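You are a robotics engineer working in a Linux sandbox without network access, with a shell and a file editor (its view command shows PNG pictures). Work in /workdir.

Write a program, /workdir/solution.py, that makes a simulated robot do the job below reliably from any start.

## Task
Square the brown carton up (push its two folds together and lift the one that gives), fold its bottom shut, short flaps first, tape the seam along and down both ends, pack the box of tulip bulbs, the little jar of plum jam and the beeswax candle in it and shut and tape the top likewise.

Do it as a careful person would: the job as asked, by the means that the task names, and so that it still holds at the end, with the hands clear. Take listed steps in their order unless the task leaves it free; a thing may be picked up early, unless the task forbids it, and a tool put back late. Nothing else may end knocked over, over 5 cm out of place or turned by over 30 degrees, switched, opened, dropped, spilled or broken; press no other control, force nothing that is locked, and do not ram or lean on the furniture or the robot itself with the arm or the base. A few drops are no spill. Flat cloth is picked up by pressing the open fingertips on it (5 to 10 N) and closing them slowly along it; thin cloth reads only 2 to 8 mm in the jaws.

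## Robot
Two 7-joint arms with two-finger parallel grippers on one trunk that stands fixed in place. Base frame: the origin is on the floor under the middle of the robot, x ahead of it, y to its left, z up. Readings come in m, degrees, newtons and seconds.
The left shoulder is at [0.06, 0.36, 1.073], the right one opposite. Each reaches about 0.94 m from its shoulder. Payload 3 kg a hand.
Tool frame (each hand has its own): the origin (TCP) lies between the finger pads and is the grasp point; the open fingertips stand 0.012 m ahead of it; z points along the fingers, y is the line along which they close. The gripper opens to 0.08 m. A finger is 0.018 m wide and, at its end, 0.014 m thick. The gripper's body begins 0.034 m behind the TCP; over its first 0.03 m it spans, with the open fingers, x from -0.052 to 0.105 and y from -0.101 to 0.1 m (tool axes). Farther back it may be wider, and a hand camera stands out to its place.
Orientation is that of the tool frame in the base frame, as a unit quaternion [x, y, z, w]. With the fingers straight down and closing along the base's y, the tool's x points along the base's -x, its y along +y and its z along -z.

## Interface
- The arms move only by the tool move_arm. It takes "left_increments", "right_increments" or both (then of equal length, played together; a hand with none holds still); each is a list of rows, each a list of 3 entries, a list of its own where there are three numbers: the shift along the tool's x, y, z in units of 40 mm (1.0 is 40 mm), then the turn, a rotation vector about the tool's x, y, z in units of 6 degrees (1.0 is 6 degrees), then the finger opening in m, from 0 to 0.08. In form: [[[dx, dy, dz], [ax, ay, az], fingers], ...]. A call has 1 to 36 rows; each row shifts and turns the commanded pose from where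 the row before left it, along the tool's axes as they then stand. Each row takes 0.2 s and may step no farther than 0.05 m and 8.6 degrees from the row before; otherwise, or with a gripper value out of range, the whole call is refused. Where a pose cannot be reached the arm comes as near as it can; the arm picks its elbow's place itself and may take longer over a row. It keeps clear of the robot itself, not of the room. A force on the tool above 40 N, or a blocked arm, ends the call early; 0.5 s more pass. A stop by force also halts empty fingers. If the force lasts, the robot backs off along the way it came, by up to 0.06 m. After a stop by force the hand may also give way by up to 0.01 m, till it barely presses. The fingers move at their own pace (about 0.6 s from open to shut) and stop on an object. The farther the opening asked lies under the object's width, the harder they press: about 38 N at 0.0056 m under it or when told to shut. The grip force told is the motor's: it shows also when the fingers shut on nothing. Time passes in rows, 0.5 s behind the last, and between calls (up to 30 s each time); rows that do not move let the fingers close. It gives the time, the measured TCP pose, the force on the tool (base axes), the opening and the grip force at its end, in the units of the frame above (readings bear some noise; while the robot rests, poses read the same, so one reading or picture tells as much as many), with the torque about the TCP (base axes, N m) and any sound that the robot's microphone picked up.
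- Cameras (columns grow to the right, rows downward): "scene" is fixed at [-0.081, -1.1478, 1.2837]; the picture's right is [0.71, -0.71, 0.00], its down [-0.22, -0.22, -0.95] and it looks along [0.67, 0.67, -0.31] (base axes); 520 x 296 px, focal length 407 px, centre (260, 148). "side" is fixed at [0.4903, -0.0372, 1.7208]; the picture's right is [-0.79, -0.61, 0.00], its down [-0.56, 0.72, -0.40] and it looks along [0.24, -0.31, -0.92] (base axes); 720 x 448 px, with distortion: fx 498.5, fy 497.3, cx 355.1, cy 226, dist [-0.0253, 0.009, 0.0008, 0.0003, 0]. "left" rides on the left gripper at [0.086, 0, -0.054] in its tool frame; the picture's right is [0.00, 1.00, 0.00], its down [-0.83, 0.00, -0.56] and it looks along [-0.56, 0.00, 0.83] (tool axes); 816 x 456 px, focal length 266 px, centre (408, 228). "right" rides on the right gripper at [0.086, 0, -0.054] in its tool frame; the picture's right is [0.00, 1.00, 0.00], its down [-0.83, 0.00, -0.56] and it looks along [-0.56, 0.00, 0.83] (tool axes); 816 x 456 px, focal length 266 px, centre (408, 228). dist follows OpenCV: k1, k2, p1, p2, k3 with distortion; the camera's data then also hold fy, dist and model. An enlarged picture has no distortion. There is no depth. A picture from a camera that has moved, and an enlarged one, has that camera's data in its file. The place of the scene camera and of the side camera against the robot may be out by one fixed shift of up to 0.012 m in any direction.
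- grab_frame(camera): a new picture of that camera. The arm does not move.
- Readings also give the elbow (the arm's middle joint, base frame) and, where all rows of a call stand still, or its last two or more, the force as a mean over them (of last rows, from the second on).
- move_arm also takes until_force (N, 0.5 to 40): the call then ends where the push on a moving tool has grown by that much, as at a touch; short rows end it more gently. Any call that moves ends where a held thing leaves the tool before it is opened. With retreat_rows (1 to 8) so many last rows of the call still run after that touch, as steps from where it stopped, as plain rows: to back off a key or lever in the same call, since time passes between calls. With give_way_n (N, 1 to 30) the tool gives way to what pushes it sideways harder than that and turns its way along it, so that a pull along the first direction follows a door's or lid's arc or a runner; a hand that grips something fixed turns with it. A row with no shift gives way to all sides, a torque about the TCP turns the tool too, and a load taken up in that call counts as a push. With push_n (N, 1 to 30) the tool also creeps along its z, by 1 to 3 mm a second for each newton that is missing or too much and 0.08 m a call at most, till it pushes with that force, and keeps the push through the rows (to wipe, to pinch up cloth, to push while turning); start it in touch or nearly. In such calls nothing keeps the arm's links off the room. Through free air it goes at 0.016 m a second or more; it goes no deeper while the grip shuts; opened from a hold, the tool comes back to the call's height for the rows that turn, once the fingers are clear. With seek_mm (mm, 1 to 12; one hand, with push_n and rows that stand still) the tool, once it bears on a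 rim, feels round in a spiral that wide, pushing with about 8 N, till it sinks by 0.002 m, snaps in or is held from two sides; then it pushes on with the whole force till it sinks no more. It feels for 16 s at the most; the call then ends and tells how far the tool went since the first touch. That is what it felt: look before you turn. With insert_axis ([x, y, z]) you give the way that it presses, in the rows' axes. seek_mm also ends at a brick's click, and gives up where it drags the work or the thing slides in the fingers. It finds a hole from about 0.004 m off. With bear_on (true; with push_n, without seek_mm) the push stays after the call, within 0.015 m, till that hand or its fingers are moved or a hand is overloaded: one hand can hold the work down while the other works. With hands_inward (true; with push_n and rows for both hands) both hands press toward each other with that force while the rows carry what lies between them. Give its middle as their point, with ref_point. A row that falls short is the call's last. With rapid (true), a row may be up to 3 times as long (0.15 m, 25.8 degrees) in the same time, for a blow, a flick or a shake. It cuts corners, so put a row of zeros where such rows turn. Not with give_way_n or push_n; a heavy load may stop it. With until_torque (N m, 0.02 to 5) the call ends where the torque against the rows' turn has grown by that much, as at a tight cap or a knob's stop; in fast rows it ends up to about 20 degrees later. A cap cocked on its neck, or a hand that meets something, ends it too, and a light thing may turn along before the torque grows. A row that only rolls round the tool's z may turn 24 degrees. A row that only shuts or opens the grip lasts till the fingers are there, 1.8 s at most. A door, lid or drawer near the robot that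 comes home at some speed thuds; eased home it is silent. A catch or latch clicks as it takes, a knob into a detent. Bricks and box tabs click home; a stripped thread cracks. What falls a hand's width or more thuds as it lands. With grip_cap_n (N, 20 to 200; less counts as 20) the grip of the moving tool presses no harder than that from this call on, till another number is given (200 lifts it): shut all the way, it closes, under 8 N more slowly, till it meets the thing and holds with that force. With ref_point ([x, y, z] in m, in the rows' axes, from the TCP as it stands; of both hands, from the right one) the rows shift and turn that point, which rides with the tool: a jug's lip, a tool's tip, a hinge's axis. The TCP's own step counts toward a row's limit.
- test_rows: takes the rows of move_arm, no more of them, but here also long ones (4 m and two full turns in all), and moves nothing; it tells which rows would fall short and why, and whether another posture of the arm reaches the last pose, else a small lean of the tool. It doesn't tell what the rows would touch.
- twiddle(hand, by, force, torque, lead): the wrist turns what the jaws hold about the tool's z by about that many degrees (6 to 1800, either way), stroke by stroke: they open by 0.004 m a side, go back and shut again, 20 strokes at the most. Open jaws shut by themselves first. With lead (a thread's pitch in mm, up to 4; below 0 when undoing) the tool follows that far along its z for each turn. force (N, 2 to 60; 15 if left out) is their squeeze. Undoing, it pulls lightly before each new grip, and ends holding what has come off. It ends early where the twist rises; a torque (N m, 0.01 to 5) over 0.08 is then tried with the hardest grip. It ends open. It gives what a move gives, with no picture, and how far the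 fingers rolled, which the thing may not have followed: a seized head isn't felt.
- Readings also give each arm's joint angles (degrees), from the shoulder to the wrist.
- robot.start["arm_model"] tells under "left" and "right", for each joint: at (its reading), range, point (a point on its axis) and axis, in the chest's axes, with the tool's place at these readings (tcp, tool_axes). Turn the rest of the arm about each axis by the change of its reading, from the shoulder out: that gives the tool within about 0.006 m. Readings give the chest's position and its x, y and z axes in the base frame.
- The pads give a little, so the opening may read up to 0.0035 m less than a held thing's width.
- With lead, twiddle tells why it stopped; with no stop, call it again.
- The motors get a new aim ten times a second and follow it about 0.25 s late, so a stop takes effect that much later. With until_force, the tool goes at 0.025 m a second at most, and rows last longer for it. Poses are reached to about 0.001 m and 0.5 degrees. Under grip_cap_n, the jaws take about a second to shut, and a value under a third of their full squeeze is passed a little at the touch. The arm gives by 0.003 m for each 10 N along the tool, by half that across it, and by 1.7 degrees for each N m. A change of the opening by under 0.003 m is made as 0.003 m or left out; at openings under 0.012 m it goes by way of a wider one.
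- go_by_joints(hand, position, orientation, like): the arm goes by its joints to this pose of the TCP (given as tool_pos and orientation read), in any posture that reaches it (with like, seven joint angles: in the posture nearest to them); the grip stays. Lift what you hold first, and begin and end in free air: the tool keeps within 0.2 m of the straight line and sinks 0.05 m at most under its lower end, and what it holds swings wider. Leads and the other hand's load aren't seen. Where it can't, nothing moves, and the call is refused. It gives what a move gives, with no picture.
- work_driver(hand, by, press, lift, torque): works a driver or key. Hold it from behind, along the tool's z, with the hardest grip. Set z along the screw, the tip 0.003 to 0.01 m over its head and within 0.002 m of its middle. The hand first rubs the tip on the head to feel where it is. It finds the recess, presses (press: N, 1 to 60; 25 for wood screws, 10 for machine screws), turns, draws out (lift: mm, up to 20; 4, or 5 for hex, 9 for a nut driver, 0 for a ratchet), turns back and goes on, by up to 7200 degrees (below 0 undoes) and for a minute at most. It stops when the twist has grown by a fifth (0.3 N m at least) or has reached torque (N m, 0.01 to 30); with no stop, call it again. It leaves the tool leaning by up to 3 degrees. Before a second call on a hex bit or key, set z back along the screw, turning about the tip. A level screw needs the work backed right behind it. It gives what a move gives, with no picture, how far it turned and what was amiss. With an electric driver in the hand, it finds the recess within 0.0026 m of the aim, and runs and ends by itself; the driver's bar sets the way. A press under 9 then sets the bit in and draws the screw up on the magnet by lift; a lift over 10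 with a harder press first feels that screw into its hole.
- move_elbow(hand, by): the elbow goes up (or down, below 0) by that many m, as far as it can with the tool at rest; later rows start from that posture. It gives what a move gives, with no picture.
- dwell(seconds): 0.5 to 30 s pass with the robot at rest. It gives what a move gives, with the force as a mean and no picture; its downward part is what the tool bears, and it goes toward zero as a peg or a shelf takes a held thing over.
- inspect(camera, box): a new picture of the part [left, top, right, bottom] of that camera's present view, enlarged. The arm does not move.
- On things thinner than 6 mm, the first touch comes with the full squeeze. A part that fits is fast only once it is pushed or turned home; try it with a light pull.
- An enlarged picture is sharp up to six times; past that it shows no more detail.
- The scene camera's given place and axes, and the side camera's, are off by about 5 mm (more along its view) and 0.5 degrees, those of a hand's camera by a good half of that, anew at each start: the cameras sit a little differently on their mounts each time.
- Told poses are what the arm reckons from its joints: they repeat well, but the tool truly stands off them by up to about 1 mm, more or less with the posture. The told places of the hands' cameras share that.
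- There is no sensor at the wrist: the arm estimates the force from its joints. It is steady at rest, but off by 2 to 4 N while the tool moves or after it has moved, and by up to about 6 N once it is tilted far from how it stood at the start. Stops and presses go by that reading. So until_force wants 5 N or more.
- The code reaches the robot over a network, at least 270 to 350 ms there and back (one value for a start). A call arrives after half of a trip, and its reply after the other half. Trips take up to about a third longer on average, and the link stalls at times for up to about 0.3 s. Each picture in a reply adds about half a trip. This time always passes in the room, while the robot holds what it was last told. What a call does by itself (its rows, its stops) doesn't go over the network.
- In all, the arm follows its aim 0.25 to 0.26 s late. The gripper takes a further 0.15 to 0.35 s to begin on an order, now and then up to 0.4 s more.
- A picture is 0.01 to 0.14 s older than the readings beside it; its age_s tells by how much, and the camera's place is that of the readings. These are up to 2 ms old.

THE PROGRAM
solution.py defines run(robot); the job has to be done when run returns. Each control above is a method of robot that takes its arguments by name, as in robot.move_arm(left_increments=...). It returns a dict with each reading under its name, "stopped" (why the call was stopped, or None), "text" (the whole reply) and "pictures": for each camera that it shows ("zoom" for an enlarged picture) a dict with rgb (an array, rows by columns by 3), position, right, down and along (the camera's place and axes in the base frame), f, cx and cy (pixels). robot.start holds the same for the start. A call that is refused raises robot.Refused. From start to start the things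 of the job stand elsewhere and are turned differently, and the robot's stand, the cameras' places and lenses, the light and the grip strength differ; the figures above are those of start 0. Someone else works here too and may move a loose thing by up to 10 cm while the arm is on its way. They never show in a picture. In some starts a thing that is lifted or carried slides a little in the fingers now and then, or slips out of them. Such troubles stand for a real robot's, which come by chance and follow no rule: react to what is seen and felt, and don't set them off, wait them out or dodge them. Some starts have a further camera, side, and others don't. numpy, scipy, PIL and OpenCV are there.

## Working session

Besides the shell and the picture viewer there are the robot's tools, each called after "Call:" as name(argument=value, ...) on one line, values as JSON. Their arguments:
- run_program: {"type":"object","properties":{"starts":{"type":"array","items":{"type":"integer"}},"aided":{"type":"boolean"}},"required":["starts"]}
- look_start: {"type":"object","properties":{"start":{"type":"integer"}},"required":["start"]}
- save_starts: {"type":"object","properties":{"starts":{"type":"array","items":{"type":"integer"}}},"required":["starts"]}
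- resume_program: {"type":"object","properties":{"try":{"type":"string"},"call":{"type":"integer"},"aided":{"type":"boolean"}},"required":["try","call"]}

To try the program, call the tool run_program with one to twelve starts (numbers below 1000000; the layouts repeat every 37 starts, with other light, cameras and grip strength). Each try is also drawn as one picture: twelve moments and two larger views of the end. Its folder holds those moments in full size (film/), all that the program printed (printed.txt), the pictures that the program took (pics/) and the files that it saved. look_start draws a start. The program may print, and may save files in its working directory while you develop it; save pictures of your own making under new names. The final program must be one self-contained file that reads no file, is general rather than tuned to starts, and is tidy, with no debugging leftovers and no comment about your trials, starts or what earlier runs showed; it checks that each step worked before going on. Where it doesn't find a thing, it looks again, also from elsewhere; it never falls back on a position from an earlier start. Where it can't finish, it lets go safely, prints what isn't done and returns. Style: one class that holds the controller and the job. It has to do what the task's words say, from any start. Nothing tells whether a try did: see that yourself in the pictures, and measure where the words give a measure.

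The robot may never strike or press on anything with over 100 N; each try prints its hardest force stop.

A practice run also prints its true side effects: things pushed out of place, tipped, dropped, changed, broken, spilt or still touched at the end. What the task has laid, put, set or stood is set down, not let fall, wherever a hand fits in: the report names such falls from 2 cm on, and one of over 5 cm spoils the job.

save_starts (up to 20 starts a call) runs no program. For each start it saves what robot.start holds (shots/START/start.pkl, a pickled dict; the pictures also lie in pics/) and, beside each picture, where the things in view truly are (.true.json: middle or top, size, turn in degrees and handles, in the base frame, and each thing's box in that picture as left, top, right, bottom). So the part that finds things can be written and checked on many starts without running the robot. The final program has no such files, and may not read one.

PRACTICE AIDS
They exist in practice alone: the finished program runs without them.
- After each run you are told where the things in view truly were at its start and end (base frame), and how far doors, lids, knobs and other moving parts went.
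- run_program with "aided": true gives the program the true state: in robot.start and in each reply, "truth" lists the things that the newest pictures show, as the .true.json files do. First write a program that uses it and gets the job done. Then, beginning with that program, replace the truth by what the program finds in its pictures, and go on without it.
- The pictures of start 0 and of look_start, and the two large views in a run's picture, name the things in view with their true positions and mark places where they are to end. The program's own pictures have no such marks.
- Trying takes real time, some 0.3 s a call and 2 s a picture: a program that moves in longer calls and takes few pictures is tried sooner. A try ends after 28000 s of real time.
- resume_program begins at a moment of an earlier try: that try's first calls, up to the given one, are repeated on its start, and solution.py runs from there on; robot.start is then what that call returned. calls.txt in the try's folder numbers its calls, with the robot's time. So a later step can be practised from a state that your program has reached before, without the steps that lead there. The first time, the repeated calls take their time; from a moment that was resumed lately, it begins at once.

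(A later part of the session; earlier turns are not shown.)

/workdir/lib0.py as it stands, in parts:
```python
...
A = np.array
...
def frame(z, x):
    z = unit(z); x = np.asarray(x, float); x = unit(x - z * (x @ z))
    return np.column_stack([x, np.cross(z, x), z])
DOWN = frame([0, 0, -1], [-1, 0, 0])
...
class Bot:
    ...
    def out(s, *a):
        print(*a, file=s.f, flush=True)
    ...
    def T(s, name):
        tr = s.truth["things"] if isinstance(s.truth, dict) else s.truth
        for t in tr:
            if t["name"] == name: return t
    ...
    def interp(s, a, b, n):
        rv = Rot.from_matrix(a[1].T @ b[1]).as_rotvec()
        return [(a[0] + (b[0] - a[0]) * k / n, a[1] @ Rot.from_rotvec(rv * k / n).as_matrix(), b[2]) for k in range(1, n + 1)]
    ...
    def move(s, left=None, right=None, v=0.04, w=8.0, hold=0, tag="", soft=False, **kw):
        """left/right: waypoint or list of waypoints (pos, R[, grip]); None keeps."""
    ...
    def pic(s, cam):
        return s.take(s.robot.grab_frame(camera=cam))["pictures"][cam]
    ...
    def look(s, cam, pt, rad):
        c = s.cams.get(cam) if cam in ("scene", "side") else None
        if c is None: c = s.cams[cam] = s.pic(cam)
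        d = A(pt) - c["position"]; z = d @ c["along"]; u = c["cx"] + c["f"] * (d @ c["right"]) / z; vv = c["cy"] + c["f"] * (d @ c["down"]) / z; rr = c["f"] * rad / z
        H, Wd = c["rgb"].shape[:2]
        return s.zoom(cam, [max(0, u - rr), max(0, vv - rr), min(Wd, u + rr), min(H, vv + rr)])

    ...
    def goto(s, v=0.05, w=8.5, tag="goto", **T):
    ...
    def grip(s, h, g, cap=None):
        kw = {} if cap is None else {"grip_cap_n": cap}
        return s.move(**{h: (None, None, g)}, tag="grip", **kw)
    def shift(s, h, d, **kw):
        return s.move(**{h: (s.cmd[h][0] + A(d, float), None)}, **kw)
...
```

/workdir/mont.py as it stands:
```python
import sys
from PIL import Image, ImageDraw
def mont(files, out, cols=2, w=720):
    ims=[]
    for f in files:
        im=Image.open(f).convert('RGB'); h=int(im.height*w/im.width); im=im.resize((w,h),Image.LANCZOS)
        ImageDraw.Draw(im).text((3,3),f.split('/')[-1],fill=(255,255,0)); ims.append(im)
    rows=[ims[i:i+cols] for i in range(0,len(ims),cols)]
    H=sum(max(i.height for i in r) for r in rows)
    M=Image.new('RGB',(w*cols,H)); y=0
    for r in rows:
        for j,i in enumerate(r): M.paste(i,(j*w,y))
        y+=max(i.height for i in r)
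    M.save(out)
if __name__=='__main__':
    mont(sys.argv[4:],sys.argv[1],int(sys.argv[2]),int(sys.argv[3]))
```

Call:
resume_program(try="035_start0", call=80, aided=true)

```text
start 0: the program ran to its end; ended at 238 s after 26 calls; force stops 0; side effects: none; picture: runs/036_start0/film.png
truly, at the start (base frame, m): brown carton middle [0.69, -0.28, 0.772], turned -90.0 degrees; box of tulip bulbs middle [0.597, -0.059, 0.791], turned 96.0 degrees; brown carton inside top [0.648, -0.28, 0.843], turned -90.0 degrees; little jar of plum jam middle [0.69, -0.595, 0.804], turned -90.0 degrees; beeswax candle middle [0.73, -0.1, 0.797], turned -90.0 degrees; brown carton back bottom flap middle [0.607, -0.42, 0.781], turned to 0.0 degrees (shut 90.0, open 0.0); brown carton right bottom flap middle [0.611, -0.45, 0.774], turned to -0.0 degrees (shut 90.0, open 0.0); brown carton left bottom flap middle [0.611, -0.25, 0.778], turned to 0.0 degrees (shut 90.0, open 0.0); brown carton front bottom flap middle [0.607, -0.28, 0.772], turned to 0.0 degrees (shut 90.0, open 0.0); brown carton left wall middle [0.69, -0.25, 0.778], turned to 2.0 degrees (shut 90.0, open 0.0); brown carton back wall middle [0.69, -0.42, 0.781], turned to 178.0 degrees (shut 90.0, open 0.0); brown carton right wall middle [0.69, -0.45, 0.774], turned to 2.0 degrees (shut 90.0, open 0.0)
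truly, at the end (base frame, m): brown carton middle [0.593, -0.237, 0.889], turned -20.0 degrees; box of tulip bulbs middle [0.58, 0.09, 0.791], turned 96.0 degrees; brown carton inside top [0.617, -0.169, 0.931], turned -20.0 degrees; little jar of plum jam middle [0.569, -0.621, 0.804], turned -90.0 degrees; beeswax candle middle [0.76, 0.09, 0.797], turned -80.0 degrees; brown carton back bottom flap middle [0.644, -0.103, 0.973], turned to 0.6 degrees (shut 90.0, open 0.0); brown carton front bottom flap middle [0.593, -0.236, 0.973], turned to 1.5 degrees (shut 90.0, open 0.0); brown carton left bottom flap middle [0.554, -0.147, 0.946], turned to 68.8 degrees (shut 90.0, open 0.0); brown carton right bottom flap middle [0.683, -0.192, 0.946], turned to 69.3 degrees (shut 90.0, open 0.0); brown carton back wall middle [0.644, -0.102, 0.889], turned to 91.1 degrees (shut 90.0, open 0.0); brown carton left wall middle [0.523, -0.135, 0.889], turned to 88.9 degrees (shut 90.0, open 0.0); brown carton right wall middle [0.714, -0.204, 0.889], turned to 88.9 degrees (shut 90.0, open 0.0); brown carton back top flap middle [0.644, -0.103, 0.805], turned to 0.7 degrees (shut 90.0, open 0.0); brown carton front top flap middle [0.593, -0.236, 0.805], turned to 0.6 degrees (shut 90.0, open 0.0); brown carton left top flap middle [0.523, -0.135, 0.809], turned to -0.0 degrees (shut 90.0, open 0.0); brown carton right top flap middle [0.714, -0.204, 0.809], turned to 0.0 degrees (shut 90.0, open 0.0)
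truly, parts that move: brown carton back bottom flap turns from 90 (shut) to 0 (open) degrees: 0 at the start, -3.3 to 13.6 on the way, 0.6 at the end; brown carton right bottom flap turns from 90 (shut) to 0 (open) degrees: -0 at the start, -0 to 106.3 on the way, 69.3 at the end; brown carton left bottom flap turns from 90 (shut) to 0 (open) degrees: 0 at the start, 0 to 107.7 on the way, 68.8 at the end; brown carton front bottom flap turns from 90 (shut) to 0 (open) degrees: 0 at the start, -0.3 to 9.5 on the way, 1.5 at the end; brown carton left wall turns from 90 (shut) to 0 (open) degrees: 2 at the start, 2 to 88.9 on the way, 88.9 at the end; brown carton back wall turns from 90 (shut) to 0 (open) degrees: 178 at the start, 91.1 to 178 on the way, 91.1 at the end; brown carton right wall turns from 90 (shut) to 0 (open) degrees: 2 at the start, 2 to 88.9 on the way, 88.9 at the end; brown carton left top flap turns from 90 (shut) to 0 (open) degrees: -0 at the start, -0 to -0 on the way, -0 at the end
```

```bash
cd /workdir && ./lg 's/ T([^)]*)//g; s/ t\[LRFB.*//' 240; ls runs/036_start0/pics
```

```text
03:33
runs/036_start0
#1 t198 goto |L p(682 6 1066) e(-0 -1 1) F(-1.3 -0.7 0.3) g40.3 |R p(620 -164 1037) e(0 1 1) F(0.3 -1.5 -1.0) g80.0 >> ton(611 -190 889) y-20.0 t90 wall 87 b[LRFB 71 69 -0 0]
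#2 t200 near |L p(672 -22 1006) e(0 -0 2) F(-1.4 -0.9 1.3) g40.3 |R p(620 -164 976) e(-0 1 -1) F(0.7 0.2 1.1) g80.0 >> ton(611 -190 889) y-20.0 t90 wall 87 b[LRFB 71 69 -0 0]
#3 t202 press |R p(621 -164 942) e(1 1 2) F(1.2 -0.3 4.4) g80.0 >> ton(611 -189 889) y-20.0 t90 wall 87 b[LRFB 98 97 -0 -0]
#6 t205 fold10 |L p(663 -50 1005) e(1 1 1) F(-0.9 2.3 1.1) g40.3 >> ton(611 -190 889) y-20.0 t90 wall 87 b[LRFB 98 98 -0 8]
#6 t205  |L p(663 -50 1005) e(1 1 1) F(-0.9 2.3 1.1) g40.3 |R p(621 -165 942) e(1 0 1) F(0.1 -2.2 4.1) g80.0 >> ton(611 -190 889) y-20.0 t90 wall 87 b[LRFB 98 98 -0 8]
#7 t207 fold20 |L p(659 -59 1003) e(1 2 2) F(0.1 3.3 2.9) g40.3 >> ton(610 -193 889) y-20.0 t88 wall 87 b[LRFB 99 99 -0 14]
#7 t207  |L p(659 -59 1003) e(1 2 2) F(0.1 3.3 2.9) g40.3 |R p(621 -165 942) e(0 -0 1) F(-0.7 -3.6 3.9) g80.0 >> ton(610 -193 889) y-20.0 t88 wall 87 b[LRFB 99 99 -0 14]
#8 t209 fold40 |L p(654 -75 991) e(2 3 2) F(1.3 5.8 2.8) g40.3 >> ton(604 -208 888) y-20.0 t83 wall 87 b[LRFB 104 103 -0 10]
#8 t209  |L p(654 -75 991) e(2 3 2) F(1.3 5.8 2.8) g40.3 |R p(621 -166 942) e(1 -1 1) F(-0.3 -3.8 3.9) g79.8 >> ton(604 -208 888) y-20.0 t83 wall 87 b[LRFB 104 103 -0 10]
#9 t210 fold60 |L p(651 -83 976) e(3 4 3) F(2.4 7.1 3.3) g40.3 >> ton(600 -221 886) y-20.0 t81 wall 87 b[LRFB 107 106 -0 1]
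#9 t210  |L p(651 -83 976) e(3 4 3) F(2.4 7.1 3.3) g40.3 |R p(621 -166 941) e(1 -1 1) F(-1.2 -5.2 3.9) g79.8 >> ton(600 -221 886) y-20.0 t81 wall 87 b[LRFB 107 106 -0 1]
#10 t212 fold80 |L p(650 -84 961) e(2 3 2) F(1.9 5.9 1.7) g40.3 >> ton(598 -224 885) y-20.0 t81 wall 87 b[LRFB 108 106 -0 -3]
#10 t212  |L p(650 -84 961) e(2 3 2) F(1.9 5.9 1.7) g40.3 |R p(621 -166 941) e(1 -1 1) F(-0.8 -5.1 3.9) g79.8 >> ton(598 -224 885) y-20.0 t81 wall 87 b[LRFB 108 106 -0 -3]
#11 t213 fold92 |L p(650 -84 954) e(2 2 2) F(0.7 3.7 1.7) g40.3 >> ton(596 -228 887) y-20.0 t85 wall 87 b[LRFB 106 105 -0 -2]
#11 t213  |L p(650 -84 954) e(2 2 2) F(0.7 3.7 1.7) g40.3 |R p(621 -165 941) e(0 0 0) F(-0.3 -4.2 2.7) g79.8 >> ton(596 -228 887) y-20.0 t85 wall 87 b[LRFB 106 105 -0 -2]
#13 t216 up |R p(621 -164 1046) e(0 0 0) F(0.1 0.0 0.1) g80.0 >> ton(590 -238 889) y-20.0 t90 wall 87 b[LRFB 71 69 -0 -1]
#14 t219 near |R p(599 -223 1005) e(0 1 -0) F(0.9 -0.9 -0.1) g40.2 >> ton(590 -238 889) y-20.0 t90 wall 87 b[LRFB 71 69 -0 -1]
#15 t221 fold10 |R p(610 -194 1004) e(0 1 0) F(1.0 -3.3 -1.2) g40.2 >> ton(590 -238 889) y-20.0 t90 wall 87 b[LRFB 71 69 -0 -1]
#15 t221  |L p(649 -86 954) e(0 0 1) F(0.5 -1.2 0.0) g40.3 |R p(610 -194 1004) e(0 1 0) F(1.0 -3.3 -1.2) g40.2 >> ton(590 -238 889) y-20.0 t90 wall 87 b[LRFB 71 69 -0 -1]
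#16 t222 fold20 |R p(613 -184 1001) e(0 1 0) F(0.8 -2.6 -0.1) g40.2 >> ton(590 -238 889) y-20.0 t90 wall 87 b[LRFB 71 69 -0 -1]
#16 t222  |L p(649 -86 954) e(0 0 1) F(0.5 -1.5 0.0) g40.3 |R p(613 -184 1001) e(0 1 0) F(0.8 -2.6 -0.1) g40.2 >> ton(590 -238 889) y-20.0 t90 wall 87 b[LRFB 71 69 -0 -1]
#17 t224 fold40 |R p(619 -167 990) e(0 1 1) F(0.8 -3.6 0.1) g40.2 >> ton(590 -238 889) y-20.0 t90 wall 87 b[LRFB 71 69 -0 -1]
#17 t224  |L p(649 -86 954) e(0 0 1) F(0.4 -1.3 -0.1) g40.3 |R p(619 -167 990) e(0 1 1) F(0.8 -3.6 0.1) g40.2 >> ton(590 -238 889) y-20.0 t90 wall 87 b[LRFB 71 69 -0 -1]
#18 t226 fold60 |R p(623 -158 973) e(1 1 0) F(1.1 -1.8 -1.1) g40.2 >> ton(590 -238 889) y-20.0 t90 wall 87 b[LRFB 71 69 0 -1]
#18 t226  |L p(649 -86 954) e(0 0 1) F(0.5 -1.4 -0.1) g40.3 |R p(623 -158 973) e(1 1 0) F(1.1 -1.8 -1.1) g40.2 >> ton(590 -238 889) y-20.0 t90 wall 87 b[LRFB 71 69 0 -1]
#19 t228 fold80 |R p(623 -158 963) e(1 0 4) F(0.3 -1.6 6.9) g39.4 >> ton(591 -235 889) y-21.0 t90 wall 88 b[LRFB 73 73 2 -1]
#19 t228  |L p(649 -86 954) e(0 0 1) F(0.6 -1.2 -0.2) g40.3 |R p(623 -158 963) e(1 0 4) F(0.3 -1.6 6.9) g39.4 >> ton(591 -235 889) y-21.0 t90 wall 88 b[LRFB 73 73 2 -1]
#20 t229 fold92 |R p(623 -158 957) e(1 0 4) F(0.9 -0.6 11.1) g38.4 >> ton(592 -236 889) y-21.0 t90 wall 88 b[LRFB 76 79 5 -1]
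#20 t229  |L p(649 -86 954) e(0 0 1) F(0.5 -1.3 0.0) g40.3 |R p(623 -158 957) e(1 0 4) F(0.9 -0.6 11.1) g38.4 >> ton(592 -236 889) y-21.0 t90 wall 88 b[LRFB 76 79 5 -1]
#22 t231 fold100 |L p(649 -87 949) e(1 0 1) F(0.5 0.1 0.5) g40.3 |R p(623 -158 951) e(1 -0 3) F(-1.0 -1.7 6.4) g36.8 >> ton(592 -236 889) y-21.0 t90 wall 88 b[LRFB 82 84 8 -1]
#23 t232 fold110 |L p(648 -86 943) e(-0 1 1) F(-0.1 0.0 2.9) g40.3 |R p(623 -158 948) e(1 -0 7)/0.8 F(0.6 -0.9 14.5) g36.5 >> ton(592 -236 889) y-21.0 t90 wall 88 b[LRFB 84 86 8 -1]
#24 t234 fold120 |L p(649 -86 936) e(-0 0 1) F(0.7 -0.5 1.3) g40.3 |R p(623 -160 946) e(1 -0 11)/1.7 F(0.6 -0.6 24.5) g35.5 >> ton(592 -237 889) y-21.0 t90 wall 88 b[LRFB 85 87 10 0]
#25 t237 rest |L p(658 -61 1002) e(-0 0 1) F(-0.6 -1.0 0.1) g40.3 |R p(613 -184 1001) e(-0 1 -0) F(1.2 -0.9 -1.6) g40.2 >> ton(593 -237 889) y-20.0 t90 wall 89 b[LRFB 69 69 2 1]
121_scene.json
121_scene.png
122_zoom.json
122_zoom.png
130_zoom.json
130_zoom.png
140_zoom.json
140_zoom.png
145_zoom.json
145_zoom.png
```

```bash
cd /workdir && cat > e1.py <<'EOF'
Z = A([0, 0, 1.0])
def heading(yaw): return A([np.cos(np.radians(yaw)), np.sin(np.radians(yaw)), 0])
def carton(b,up=False):
    c=b.T("brown carton"); yaw=c["yaw"]; a=heading(yaw); n=np.cross(Z,a); O=A([*c["centre"][:2],0.77])+n*0.0717
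    return O,yaw,a,n
def go(b):
    robot=b.robot; b.show=True
    O,yaw,a,n=carton(b)
    def press(h,lean=5):
        t=np.radians(lean); R=frame(-Z*np.cos(t)-n*np.sin(t),-n)
        return O-n*0.047+Z*(0.1645+h)-R[:,2]*0.012,R,0.08
    def pose(s,al,off=0.0,up=0,da=0):
        o=s*n; H=O+o*0.0717+Z*0.167+a*da
        t=np.radians(28); R=frame(-Z*np.cos(t)-o*np.sin(t),o); rho=np.interp(al,[0,45,60,90],[0.069,0.067,0.06,0.04])
        x=np.radians(al); nf=o*np.cos(x)+Z*np.sin(x); tip=H+rho*(Z*np.cos(x)-o*np.sin(x))+np.interp(al,[45,90],[0.0015,0.004])*nf
        return tip-R[:,2]*(0.012+off)+Z*up,R,0.04
    b.goto(left=pose(1,0,0.05,0.03),right=press(0.09))
    b.move(right=press(0.03),left=pose(1,0,0.015),v=0.02,tag="near",hold=1)
    b.move(right=press(-0.003),v=0.005,tag="press",hold=2)
    for mx in (0,10,20,30,45,60,75,92):
        b.move(left=pose(1,mx),right=(None,None),v=0.005,tag="fold%d"%mx,hold=2)
    b.look("scene",O+Z*0.2,0.2)
    if b.T("brown carton back bottom flap")["now"]<70: return
    b.move(right=press(0.10),v=0.02,tag="up",hold=1)
    b.move(right=[pose(-1,0,0.05,0.03),pose(-1,0,0.015)],tag="near",hold=1)
    for mx in (0,20,45,60,75,92):
        b.move(right=pose(-1,mx),v=0.005,tag="fold%d"%mx,hold=2)
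    b.look("scene",O+Z*0.2,0.2)
    for mx in (100,110):
        b.move(right=pose(-1,mx),left=pose(1,mx),v=0.008,tag="fold%d"%mx,hold=2)
    b.move(right=[pose(-1,x) for x in (100,80,60,40,20)],left=[pose(1,x) for x in (100,80,60,40,20)],v=0.012,tag="rest",hold=4)
    b.look("scene",O+Z*0.2,0.2)
EOF
cat lib0.py e1.py > solution.py
```

```text
(no output)
```

Call:
resume_program(try="035_start0", call=80, aided=true)

```text
start 0: the program ran to its end; ended at 244 s after 26 calls; force stops 0; side effects: none; picture: runs/037_start0/film.png
truly, at the start (base frame, m): brown carton middle [0.69, -0.28, 0.772], turned -90.0 degrees; box of tulip bulbs middle [0.597, -0.059, 0.791], turned 96.0 degrees; brown carton inside top [0.648, -0.28, 0.843], turned -90.0 degrees; little jar of plum jam middle [0.69, -0.595, 0.804], turned -90.0 degrees; beeswax candle middle [0.73, -0.1, 0.797], turned -90.0 degrees; brown carton back bottom flap middle [0.607, -0.42, 0.781], turned to 0.0 degrees (shut 90.0, open 0.0); brown carton right bottom flap middle [0.611, -0.45, 0.774], turned to -0.0 degrees (shut 90.0, open 0.0); brown carton left bottom flap middle [0.611, -0.25, 0.778], turned to 0.0 degrees (shut 90.0, open 0.0); brown carton front bottom flap middle [0.607, -0.28, 0.772], turned to 0.0 degrees (shut 90.0, open 0.0); brown carton left wall middle [0.69, -0.25, 0.778], turned to 2.0 degrees (shut 90.0, open 0.0); brown carton back wall middle [0.69, -0.42, 0.781], turned to 178.0 degrees (shut 90.0, open 0.0); brown carton right wall middle [0.69, -0.45, 0.774], turned to 2.0 degrees (shut 90.0, open 0.0)
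truly, at the end (base frame, m): brown carton middle [0.613, -0.186, 0.889], turned -20.0 degrees; box of tulip bulbs middle [0.58, 0.09, 0.791], turned 96.0 degrees; brown carton inside top [0.637, -0.118, 0.931], turned -20.0 degrees; little jar of plum jam middle [0.569, -0.621, 0.804], turned -90.0 degrees; beeswax candle middle [0.76, 0.09, 0.797], turned -80.0 degrees; brown carton front bottom flap middle [0.622, -0.16, 0.96], turned to 50.1 degrees (shut 90.0, open 0.0); brown carton back bottom flap middle [0.658, -0.08, 0.959], turned to 52.7 degrees (shut 90.0, open 0.0); brown carton left bottom flap middle [0.578, -0.098, 0.934], turned to 88.6 degrees (shut 90.0, open 0.0); brown carton right bottom flap middle [0.703, -0.14, 0.934], turned to 88.7 degrees (shut 90.0, open 0.0); brown carton back wall middle [0.668, -0.053, 0.889], turned to 92.7 degrees (shut 90.0, open 0.0); brown carton left wall middle [0.545, -0.084, 0.889], turned to 87.3 degrees (shut 90.0, open 0.0); brown carton right wall middle [0.736, -0.154, 0.889], turned to 87.3 degrees (shut 90.0, open 0.0); brown carton front top flap middle [0.613, -0.185, 0.805], turned to 1.7 degrees (shut 90.0, open 0.0); brown carton back top flap middle [0.668, -0.054, 0.805], turned to 1.4 degrees (shut 90.0, open 0.0); brown carton left top flap middle [0.545, -0.084, 0.809], turned to -0.0 degrees (shut 90.0, open 0.0); brown carton right top flap middle [0.736, -0.154, 0.809], turned to 0.0 degrees (shut 90.0, open 0.0)
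truly, parts that move: brown carton back bottom flap turns from 90 (shut) to 0 (open) degrees: 0 at the start, -0.1 to 90.3 on the way, 52.7 at the end; brown carton right bottom flap turns from 90 (shut) to 0 (open) degrees: -0 at the start, -0 to 95 on the way, 88.7 at the end; brown carton left bottom flap turns from 90 (shut) to 0 (open) degrees: 0 at the start, 0 to 95.7 on the way, 88.6 at the end; brown carton front bottom flap turns from 90 (shut) to 0 (open) degrees: 0 at the start, -0.2 to 90.3 on the way, 50.1 at the end; brown carton left wall turns from 90 (shut) to 0 (open) degrees: 2 at the start, 2 to 87.4 on the way, 87.3 at the end; brown carton back wall turns from 90 (shut) to 0 (open) degrees: 178 at the start, 92.6 to 178 on the way, 92.7 at the end; brown carton right wall turns from 90 (shut) to 0 (open) degrees: 2 at the start, 2 to 87.4 on the way, 87.3 at the end; brown carton front top flap turns from 90 (shut) to 0 (open) degrees: 1 at the start, -1 to 4.5 on the way, 1.7 at the end
```

```bash
cd /workdir && ./lg 's/ T([^)]*)//g; s/ [pe]([^)]*)//g; s/ g[0-9.]*//g' 240; ls runs/037_start0/pics/*zoom.png
```

```text
03:35
runs/037_start0
#1 t198oto |L F(-0.4 -0.8 0.7) |R F(0.7 -0.7 -1.2) >> ton(611 -190 889) y-20.0 t90 wall 87 b[LRFB 71 69 -0 0] t[LRFB -0 0 1 1]
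#2 t201 near |L F(-0.7 -1.6 -0.2) |R F(-0.3 -1.2 -0.6) >> ton(611 -190 889) y-20.0 t90 wall 87 b[LRFB 71 69 -0 0] t[LRFB -0 0 1 1]
#3 t204 press |R F(0.1 -1.1 4.4) >> ton(611 -189 889) y-20.0 t90 wall 87 b[LRFB 93 92 -0 -0] t[LRFB -0 0 1 1]
#4 t205 fold0 |L F(-0.5 -1.3 3.7) |R F(1.2 -0.2 4.0) >> ton(611 -189 889) y-20.0 t90 wall 87 b[LRFB 93 92 -0 0] t[LRFB -0 0 1 1]
#5 t207 fold10 |L F(-1.2 3.0 5.2) |R F(0.4 -1.6 4.5) >> ton(611 -190 889) y-20.0 t90 wall 87 b[LRFB 93 92 -0 8] t[LRFB -0 0 1 0]
#6 t209 fold20 |L F(1.2 4.1 7.7) |R F(-0.1 -2.4 4.7) >> ton(611 -190 889) y-20.0 t90 wall 87 b[LRFB 93 92 -0 16] t[LRFB -0 0 2 -0]
#7 t211 fold30 |L F(-0.9 1.3 9.0) |R F(0.4 -2.1 4.7) >> ton(611 -190 889) y-20.0 t90 wall 87 b[LRFB 93 92 -0 27] t[LRFB -0 0 2 0]
#8 t213 fold45 |L F(-0.8 2.4 10.5) |R/0.8 F(0.7 -2.8 3.4) >> ton(611 -190 889) y-20.0 t90 wall 87 b[LRFB 93 92 -0 41] t[LRFB -0 0 1 0]
#9 t215 fold60 |L F(0.3 1.2 7.2) |R/0.8 F(-0.3 -2.7 2.2) >> ton(611 -189 889) y-20.0 t90 wall 87 b[LRFB 94 93 -0 57] t[LRFB -0 0 0 1]
#10 t217 fold75 |L F(-1.6 -2.7 9.0) |R F(0.4 1.0 2.0) >> ton(612 -188 889) y-20.0 t90 wall 87 b[LRFB 94 93 -0 71] t[LRFB -0 0 -1 2]
#11 t219 fold92 |L F(-2.4 -5.1 12.0) |R F(0.5 2.4 -1.2) >> ton(613 -185 889) y-20.0 t90 wall 87 b[LRFB 96 95 -0 85] t[LRFB -0 0 -1 4]
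#14 t222 up |R F(0.3 -0.7 0.6) >> ton(613 -183 889) y-20.0 t90 wall 87 b[LRFB 90 90 -0 89] t[LRFB -0 0 1 4]
#15 t224 near |R F(1.5 -1.0 -0.1) >> ton(613 -183 889) y-20.0 t90 wall 87 b[LRFB 90 90 -0 89] t[LRFB -0 0 1 4]
#16 t226 fold0 |R F(1.0 -2.4 0.1) >> ton(613 -183 889) y-20.0 t90 wall 87 b[LRFB 90 90 -0 90] t[LRFB -0 0 1 4]
#17 t228 fold20 |R F(-1.0 -5.8 3.2) >> ton(614 -181 889) y-20.0 t90 wall 87 b[LRFB 90 90 14 90] t[LRFB -0 0 -0 5]
#18 t231 fold45 |R/0.8 F(1.5 -2.5 8.3) >> ton(614 -183 889) y-20.0 t90 wall 87 b[LRFB 90 90 39 90] t[LRFB -0 0 1 4]
#19 t233 fold60 |R/0.7 F(0.4 -2.0 5.4) >> ton(614 -183 889) y-20.0 t90 wall 87 b[LRFB 90 90 54 89] t[LRFB -0 0 2 4]
#20 t235 fold75 |R F(1.9 0.6 9.6) >> ton(613 -184 889) y-20.0 t90 wall 87 b[LRFB 90 90 66 89] t[LRFB -0 0 2 3]
#21 t237 fold92 |R/0.7 F(3.0 3.1 8.4) >> ton(613 -186 889) y-20.0 t90 wall 87 b[LRFB 90 90 86 90] t[LRFB -0 0 4 1]
#23 t238 fold100 |L F(-1.8 -3.7 11.6) |R/0.7 F(0.4 4.0 16.1) >> ton(612 -186 889) y-20.0 t90 wall 87 b[LRFB 90 90 90 90] t[LRFB -0 0 4 1]
#24 t240 fold110 |L F(-5.3 -4.3 23.6) |R/1.0 F(1.1 5.7 26.9) >> ton(612 -187 889) y-20.0 t90 wall 87 b[LRFB 90 90 90 90] t[LRFB -0 0 4 1]
#25 t243 rest |L F(-0.2 -1.6 0.4) |R F(1.0 -0.5 -0.7) >> ton(613 -186 889) y-20.0 t90 wall 87 b[LRFB 89 89 50 53] t[LRFB -0 0 2 1]
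runs/037_start0/pics/132_zoom.png
runs/037_start0/pics/142_zoom.png
runs/037_start0/pics/147_zoom.png
```

```bash
cd /workdir && cat > e1.py <<'EOF'
Z = A([0, 0, 1.0])
def heading(yaw): return A([np.cos(np.radians(yaw)), np.sin(np.radians(yaw)), 0])
def carton(b,up=False):
    c=b.T("brown carton"); yaw=c["yaw"]; a=heading(yaw); n=np.cross(Z,a); O=A([*c["centre"][:2],0.77])+n*0.0717
    return O,yaw,a,n
RT=A([-0.175,-0.033,0])
def gun(O,a,top,s,z,lam):
    T=-a; n=np.cross(Z,a); l=np.radians(lam); u=-(Z*np.cos(l)+T*np.sin(l)); R=frame(n,-u)
    return O+T*s+Z*(top+z)-R@RT,R,0.0
def go(b):
    robot=b.robot; b.show=True
    O,yaw,a,n=carton(b); top=0.1685
    def hold(h):
        t=np.radians(10); R=frame(-Z*np.cos(t)+a*np.sin(t),-a)
        return O-a*0.06+Z*(top+h)-R[:,2]*0.012,R,0.045
    b.move(left=(b.cmd["left"][0]+Z*0.08,None),right=(b.cmd["right"][0]+Z*0.08,None))
    b.goto(left=hold(0.08),right=(A([0.696,-0.739,0.92]),DOWN,0.06))
    b.move(left=hold(0.01),right=(A([0.696,-0.739,0.80]),DOWN),v=0.02,tag="at")
    b.move(left=hold(-0.006),v=0.004,tag="hold",hold=2)
    b.grip("right",0,200); b.shift("right",Z*0.3,v=0.03)
    b.goto(right=gun(O,a,top,-0.16,0.05,-25),v=0.04,w=6)
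    b.move(right=gun(O,a,top,-0.135,-0.055,-25),v=0.02,tag="near",hold=2)
    b.pic("scene"); b.pic("side"); b.pic("left")
EOF
cat lib0.py e1.py > solution.py
```

```text
(no output)
```

Call:
resume_program(try="037_start0", call=106, aided=true)

```text
start 0: the program ran to its end; ended at 271 s after 11 calls; force stops 0; side effects: pc carton back bottom is still touched; pc carton front bottom is still touched; pc gun is still touched; picture: runs/038_start0/film.png
truly, at the start (base frame, m): brown carton middle [0.69, -0.28, 0.772], turned -90.0 degrees; box of tulip bulbs middle [0.597, -0.059, 0.791], turned 96.0 degrees; brown carton inside top [0.648, -0.28, 0.843], turned -90.0 degrees; little jar of plum jam middle [0.69, -0.595, 0.804], turned -90.0 degrees; beeswax candle middle [0.73, -0.1, 0.797], turned -90.0 degrees; brown carton back bottom flap middle [0.607, -0.42, 0.781], turned to 0.0 degrees (shut 90.0, open 0.0); brown carton right bottom flap middle [0.611, -0.45, 0.774], turned to -0.0 degrees (shut 90.0, open 0.0); brown carton left bottom flap middle [0.611, -0.25, 0.778], turned to 0.0 degrees (shut 90.0, open 0.0); brown carton front bottom flap middle [0.607, -0.28, 0.772], turned to 0.0 degrees (shut 90.0, open 0.0); brown carton left wall middle [0.69, -0.25, 0.778], turned to 2.0 degrees (shut 90.0, open 0.0); brown carton back wall middle [0.69, -0.42, 0.781], turned to 178.0 degrees (shut 90.0, open 0.0); brown carton right wall middle [0.69, -0.45, 0.774], turned to 2.0 degrees (shut 90.0, open 0.0)
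truly, at the end (base frame, m): brown carton middle [0.613, -0.186, 0.889], turned -20.0 degrees; box of tulip bulbs middle [0.58, 0.09, 0.791], turned 96.0 degrees; brown carton inside top [0.637, -0.118, 0.931], turned -20.0 degrees; little jar of plum jam middle [0.569, -0.621, 0.804], turned -90.0 degrees; beeswax candle middle [0.76, 0.09, 0.797], turned -80.0 degrees; brown carton left bottom flap middle [0.578, -0.099, 0.933], turned to 89.9 degrees (shut 90.0, open 0.0); teal tape gun middle [0.865, -0.196, 0.991], turned 160.0 degrees; brown carton front bottom flap middle [0.625, -0.152, 0.937], turned to 90.2 degrees (shut 90.0, open 0.0); brown carton left wall middle [0.545, -0.085, 0.889], turned to 87.2 degrees (shut 90.0, open 0.0); brown carton back bottom flap middle [0.656, -0.087, 0.937], turned to 90.2 degrees (shut 90.0, open 0.0); brown carton back wall middle [0.668, -0.053, 0.889], turned to 92.8 degrees (shut 90.0, open 0.0); brown carton right bottom flap middle [0.703, -0.141, 0.933], turned to 89.9 degrees (shut 90.0, open 0.0); brown carton left top flap middle [0.545, -0.085, 0.809], turned to -0.0 degrees (shut 90.0, open 0.0); brown carton front top flap middle [0.613, -0.185, 0.805], turned to 1.9 degrees (shut 90.0, open 0.0); brown carton back top flap middle [0.668, -0.054, 0.805], turned to 1.2 degrees (shut 90.0, open 0.0); brown carton right wall middle [0.736, -0.154, 0.889], turned to 87.2 degrees (shut 90.0, open 0.0)
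truly, parts that move: brown carton back bottom flap turns from 90 (shut) to 0 (open) degrees: 0 at the start, -0.1 to 90.3 on the way, 90.2 at the end; brown carton right bottom flap turns from 90 (shut) to 0 (open) degrees: -0 at the start, -0 to 95 on the way, 89.9 at the end; brown carton left bottom flap turns from 90 (shut) to 0 (open) degrees: 0 at the start, 0 to 95.7 on the way, 89.9 at the end; brown carton front bottom flap turns from 90 (shut) to 0 (open) degrees: 0 at the start, -0.2 to 90.3 on the way, 90.2 at the end; brown carton left wall turns from 90 (shut) to 0 (open) degrees: 2 at the start, 2 to 87.4 on the way, 87.2 at the end; brown carton back wall turns from 90 (shut) to 0 (open) degrees: 178 at the start, 92.6 to 178 on the way, 92.8 at the end; brown carton right wall turns from 90 (shut) to 0 (open) degrees: 2 at the start, 2 to 87.4 on the way, 87.2 at the end; brown carton front top flap turns from 90 (shut) to 0 (open) degrees: 1 at the start, -1 to 4.5 on the way, 1.9 at the end
```

```bash
cd /workdir && ./lg 's/ T([^)]*)//g; s/ t\[LRFB.*//' 240; d=runs/038_start0/pics; ls $d; python3 mont.py tmp/m.png 2 760 $(ls $d/*.png | tail -3)
```

```text
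03:39
runs/038_start0
#1 t245  |L p(654 -70 1094) e(-0 0 -0) F(-0.8 -0.3 0.7) g40.3 |R p(617 -174 1093) e(0 0 1) F(0.2 -2.2 -1.5) g40.2 >> ton(613 -186 889) y-20.0 t90 wall 87 b[LRFB 89 89 50 53]
#2 t250 goto |L p(579 -97 1031) e(0 0 0) F(-0.9 -0.1 -0.5) g45.3 |R p(698 -738 923) e(2 0 3) F(0.3 -2.1 -0.4) g60.2 >> ton(613 -186 889) y-20.0 t90 wall 87 b[LRFB 89 89 50 53]
#3 t252 at |L p(579 -98 963) e(-0 -0 3) F(0.2 -1.6 7.8) g45.1 |R p(697 -739 803) e(1 -0 3) F(0.2 -1.0 -0.2) g60.2 >> ton(613 -186 889) y-20.0 t90 wall 87 b[LRFB 89 89 77 77]
#4 t254 hold |L p(579 -98 952) e(0 -1 8) F(-0.8 -0.6 12.8) g44.5 >> ton(613 -186 889) y-20.0 t90 wall 87 b[LRFB 90 90 90 90]
#5 t256 grip |R p(697 -740 804) e(1 -1 4) F(-0.6 0.9 1.0) g22.1 >> ton(613 -186 889) y-20.0 t90 wall 87 b[LRFB 90 90 90 90]
#6 t259  |R p(696 -738 1103) e(0 1 3)/0.7 F(1.1 0.3 -3.8) g22.1 >> ton(613 -186 889) y-20.0 t90 wall 87 b[LRFB 90 90 90 90]
#7 t267 goto |R p(885 -208 1134) e(-0 1 0) F(3.3 -0.7 -5.5) g22.1 >> ton(613 -186 889) y-20.0 t90 wall 87 b[LRFB 90 90 90 90]
#8 t269 near |R p(862 -200 1029) e(-0 1 0) F(2.9 0.8 -3.2) g22.1 >> ton(613 -186 889) y-20.0 t90 wall 87 b[LRFB 90 90 90 90]
148_zoom.json
148_zoom.png
158_scene.json
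158_scene.png
159_side.json
159_side.png
160_left.json
160_left.png
```

View /workdir/tmp/m.png

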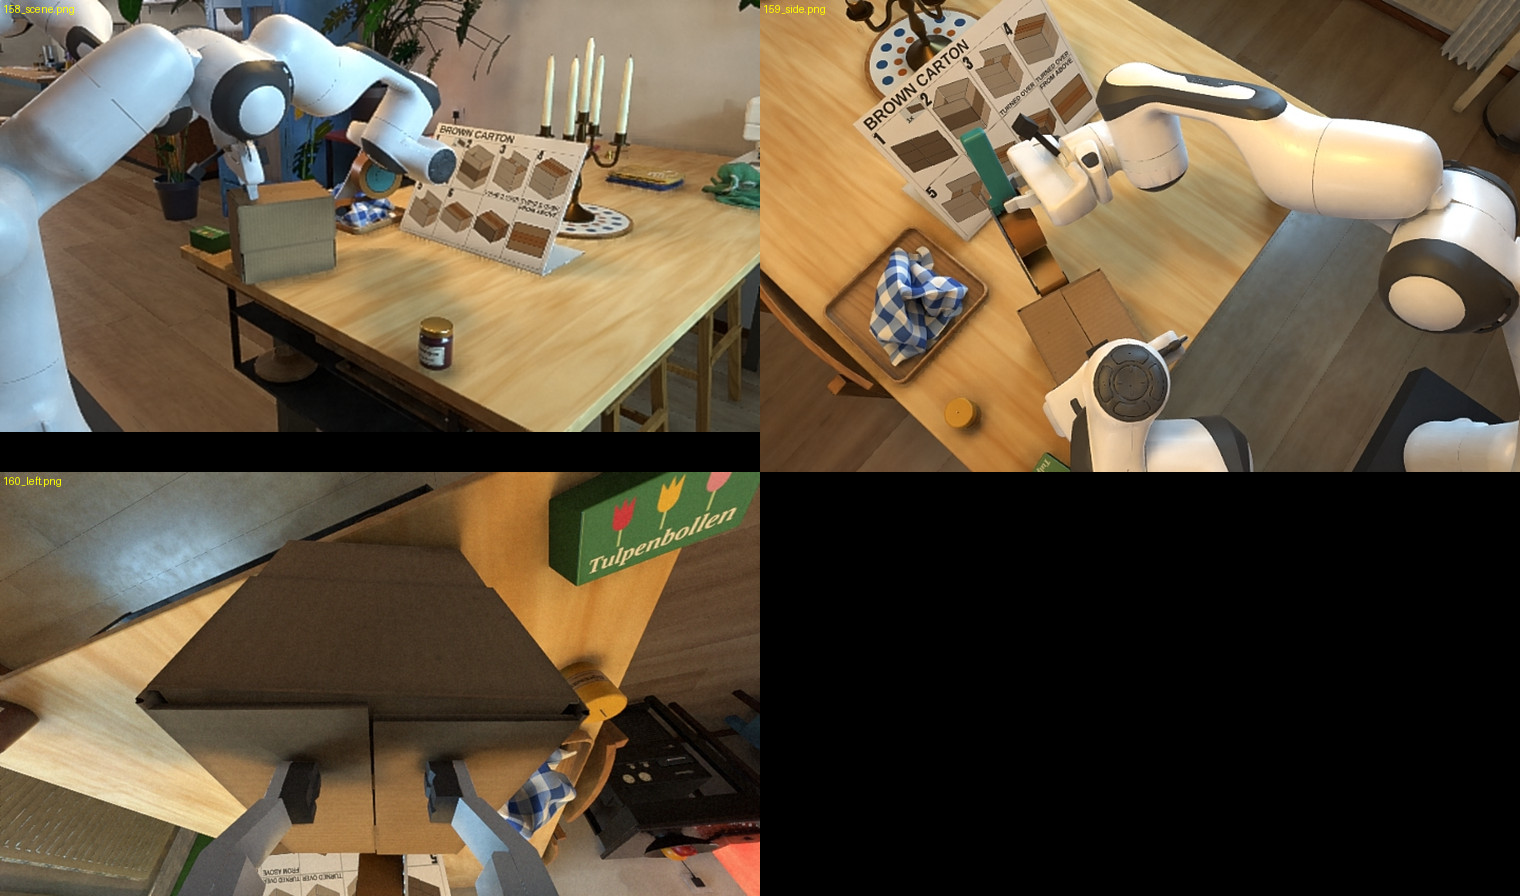

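```bash
cd /workdir && python3 - <<'EOF'
s=open('e1.py').read()
s=s[:s.index("    def hold(h)")]+'''    top=0.170
    G=lambda s,z,lam,**kw: b.move(right=gun(O,a,top,s,z,lam),left=(None,None),**kw)
    b.cmd["left"]=b.pose("left"); b.g["left"]=0.045
    G(-0.12,-0.055,-25,v=0.005,tag="in",hold=2)
    G(-0.114,-0.055,-25,v=0.003,tag="in",hold=2)
    G(-0.108,-0.055,-25,v=0.003,tag="in",hold=2)
    G(-0.108,-0.03,-25,v=0.005,tag="up",hold=2)
    G(-0.108,0.0,-25,v=0.005,tag="up",hold=2)
    b.look("side",O+Z*0.17+a*0.1,0.1)
    G(-0.102,0.005,-20,v=0.003,tag="corner",hold=2)
    G(-0.08,0.005,-10,v=0.005,tag="top",hold=2)
    G(-0.05,0.005,0,v=0.005,tag="top",hold=2)
    G(-0.02,0.005,10,v=0.005,tag="top",hold=2)
    b.look("side",O+Z*0.17+a*0.1,0.1); b.look("scene",O+Z*0.17+a*0.1,0.15); b.pic("left")
    b.out([t for t in b.truth if "tape" in t["name"]], b.r["text"][-300:])
'''
open('e1.py','w').write(s)
EOF
cat lib0.py e1.py > solution.py
```

```text
(no output)
```

Call:
resume_program(try="038_start0", call=114, aided=true)

```text
start 0: the program ran to its end; ended at 293 s after 12 calls; force stops 0; side effects: pc carton back bottom is still touched; pc carton front bottom is still touched; pc gun is still touched; picture: runs/039_start0/film.png
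truly, at the start (base frame, m): brown carton middle [0.69, -0.28, 0.772], turned -90.0 degrees; box of tulip bulbs middle [0.597, -0.059, 0.791], turned 96.0 degrees; brown carton inside top [0.648, -0.28, 0.843], turned -90.0 degrees; little jar of plum jam middle [0.69, -0.595, 0.804], turned -90.0 degrees; beeswax candle middle [0.73, -0.1, 0.797], turned -90.0 degrees; brown carton back bottom flap middle [0.607, -0.42, 0.781], turned to 0.0 degrees (shut 90.0, open 0.0); brown carton right bottom flap middle [0.611, -0.45, 0.774], turned to -0.0 degrees (shut 90.0, open 0.0); brown carton left bottom flap middle [0.611, -0.25, 0.778], turned to 0.0 degrees (shut 90.0, open 0.0); brown carton front bottom flap middle [0.607, -0.28, 0.772], turned to 0.0 degrees (shut 90.0, open 0.0); brown carton left wall middle [0.69, -0.25, 0.778], turned to 2.0 degrees (shut 90.0, open 0.0); brown carton back wall middle [0.69, -0.42, 0.781], turned to 178.0 degrees (shut 90.0, open 0.0); brown carton right wall middle [0.69, -0.45, 0.774], turned to 2.0 degrees (shut 90.0, open 0.0)
truly, at the end (base frame, m): brown carton middle [0.613, -0.186, 0.889], turned -20.0 degrees; box of tulip bulbs middle [0.58, 0.09, 0.791], turned 96.0 degrees; brown carton inside top [0.637, -0.119, 0.931], turned -20.0 degrees; little jar of plum jam middle [0.569, -0.621, 0.804], turned -90.0 degrees; beeswax candle middle [0.76, 0.09, 0.797], turned -80.0 degrees; teal tape gun middle [0.693, -0.133, 1.098], turned -7.0 degrees; brown carton front bottom flap middle [0.625, -0.153, 0.937], turned to 90.4 degrees (shut 90.0, open 0.0); brown carton left wall middle [0.544, -0.085, 0.889], turned to 87.3 degrees (shut 90.0, open 0.0); brown carton back bottom flap middle [0.655, -0.087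, 0.937], turned to 90.3 degrees (shut 90.0, open 0.0); brown carton back wall middle [0.667, -0.053, 0.889], turned to 92.7 degrees (shut 90.0, open 0.0); brown carton right bottom flap middle [0.703, -0.141, 0.933], turned to 90.1 degrees (shut 90.0, open 0.0); brown carton left top flap middle [0.544, -0.085, 0.809], turned to -0.0 degrees (shut 90.0, open 0.0); brown carton front top flap middle [0.613, -0.185, 0.805], turned to 2.4 degrees (shut 90.0, open 0.0); brown carton back top flap middle [0.667, -0.054, 0.805], turned to 0.6 degrees (shut 90.0, open 0.0); brown carton right wall middle [0.736, -0.154, 0.889], turned to 87.3 degrees (shut 90.0, open 0.0); brown carton right top flap middle [0.736, -0.154, 0.809], turned to 0.0 degrees (shut 90.0, open 0.0)
truly, parts that move: brown carton back bottom flap turns from 90 (shut) to 0 (open) degrees: 0 at the start, 0 to 90.3 on the way, 90.3 at the end; brown carton right bottom flap turns from 90 (shut) to 0 (open) degrees: -0 at the start, -0 to 90.1 on the way, 90.1 at the end; brown carton left bottom flap turns from 90 (shut) to 0 (open) degrees: 0 at the start, 0 to 90 on the way, 90 at the end; brown carton front bottom flap turns from 90 (shut) to 0 (open) degrees: 0 at the start, 0 to 90.4 on the way, 90.4 at the end; brown carton left wall turns from 90 (shut) to 0 (open) degrees: 2 at the start, 2 to 87.3 on the way, 87.3 at the end; brown carton back wall turns from 90 (shut) to 0 (open) degrees: 178 at the start, 92.7 to 178 on the way, 92.7 at the end; brown carton right wall turns from 90 (shut) to 0 (open) degrees: 2 at the start, 2 to 87.3 on the way, 87.3 at the end; brown carton front top flap turns from 90 (shut) to 0 (open) degrees: 1.7 at the start, 1.7 to 2.4 on the way, 2.4 at the end
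```

```bash
cd /workdir && ./lg 's/ t\[LRFB.*//; s/|L p([^)]*) e([^)]*)//' 400; d=runs/039_start0/pics; ls $d; python3 mont.py tmp/m.png 2 600 $(ls $d/*zoom.png | tail -3) $(ls $d/*left.png | tail -1)
```

```text
03:41
runs/039_start0
#1 t271 in  F(-1.0 -0.4 12.7) T(0.2 0.1 -0.1) g44.6 |R p(848 -195 1029) e(0 -0 -0) F(4.7 -1.1 -5.9) T(0.0 0.4 0.8) g22.1 >> ton(613 -186 889) y-20.0 t90 wall 87 b[LRFB 90 90 90 90]
#2 t272 in  F(-1.3 -0.3 12.7) T(0.2 0.2 -0.1) g44.6 |R p(843 -195 1030) e(1 -2 0)/1.3 F(9.2 -1.6 -6.3) T(-0.2 -0.2 0.6) g22.1 >> ton(613 -186 889) y-20.0 t90 wall 87 b[LRFB 90 90 90 90]
#3 t274 in  F(-2.1 0.3 12.9) T(0.2 0.2 0.0) g44.6 |R p(839 -194 1030) e(2 -3 1)/1.8 F(11.2 -3.7 -5.6) T(-0.2 -0.5 0.5) g22.2 >> ton(613 -186 889) y-20.0 t90 wall 87 b[LRFB 90 90 90 90]
#4 t276 up  F(-2.6 0.3 12.7) T(0.2 0.2 0.0) g44.6 |R p(838 -193 1054) e(1 -2 -0)/1.7 F(8.3 -3.7 -7.1) T(-0.3 -0.5 0.3) g22.2 TXT heard: rip >> ton(613 -186 889) y-20.0 t90 wall 87 b[LRFB 90 90 90 90]
#5 t279 up  F(-3.4 0.6 12.7) T(0.3 0.1 -0.0) g44.6 |R p(838 -194 1084) e(1 -3 -0)/1.6 F(7.4 -2.4 -6.4) T(-0.3 -0.2 0.3) g22.2 TXT heard: rip >> ton(613 -186 889) y-20.0 t90 wall 87 b[LRFB 90 90 90 90]
#8 t282 corner  F(-2.2 0.1 12.2) T(0.2 0.1 -0.0) g44.6 |R p(821 -187 1101) e(2 -2 3)/1.1 F(11.3 -4.4 -0.8) T(-0.1 -0.2 0.6) g22.6 TXT heard: rip >> ton(613 -186 889) y-20.0 t90 wall 87 b[LRFB 90 90 90 90]
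#9 t286 top  F(-3.7 1.5 12.8) T(0.2 0.1 0.0) g44.6 |R p(774 -170 1117) e(3 -3 5)/2.5 F(12.7 -4.8 5.3) T(-0.3 -0.8 0.5) g24.3 >> ton(613 -186 889) y-20.0 t90 wall 87 b[LRFB 90 90 90 90]
#10 t290 top  F(-4.4 1.6 12.8) T(0.2 0.1 0.0) g44.6 |R p(719 -150 1125) e(3 -3 5)/3.0 F(12.2 -5.4 3.3) T(-0.6 -1.1 0.4) g27.4 >> ton(613 -186 889) y-20.0 t90 wall 87 b[LRFB 90 90 90 90]
#11 t293 top  F(-3.4 0.4 12.4) T(0.3 0.1 -0.0) g44.8 |R p(670 -130 1127) e(12 -4 4)/1.9 F(7.2 -1.7 7.1) T(-0.0 0.4 0.9) g22.1 TXT right hand out of reach, approached as far as the arm can: row 12 (row 12: the arm would meet the other arm; short by 0.005 m and 1.0 degrees) / heard: rip >> ton(613 -186 889) y-20.0 t90 wall 87 b[LRFB 90 90 90 90]
ABORT top [33.2, 28.1, 9.9, 100.4, -12.3, 43.1, 30.2] [-23.8, 11.7, 32.5, 119.8, 104.9, 65.0, 37.1]
166_side.json
166_side.png
167_zoom.json
167_zoom.png
173_side.json
173_side.pngls: cannot access 'runs/039_start0/pics/*left.png': No such file or directory
```

View /workdir/tmp/m.png

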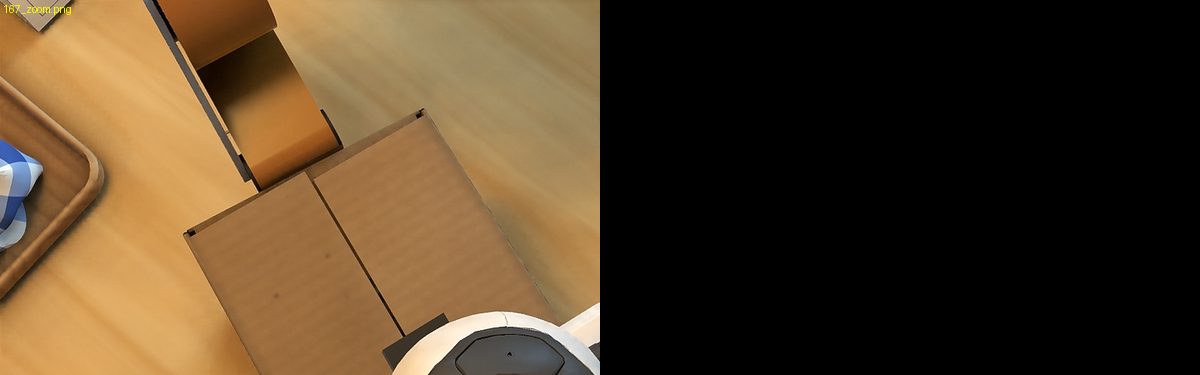

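```bash
cd /workdir && d=runs/039_start0; ls $d/film; python3 -c "
from PIL import Image
im=Image.open('$d/pics/173_side.png').crop((180,100,480,400)).resize((750,750),Image.LANCZOS); im.save('tmp/a.png')
"; python3 mont.py tmp/m.png 2 750 tmp/a.png $(ls $d/film/*.png | tail -1)
```

```text
00_243s.png
01_243s.png
02_256s.png
03_256s.png
04_256s.png
05_271s.png
06_271s.png
07_286s.png
08_286s.png
09_286s.png
10_293s.png
11_293s.png
```

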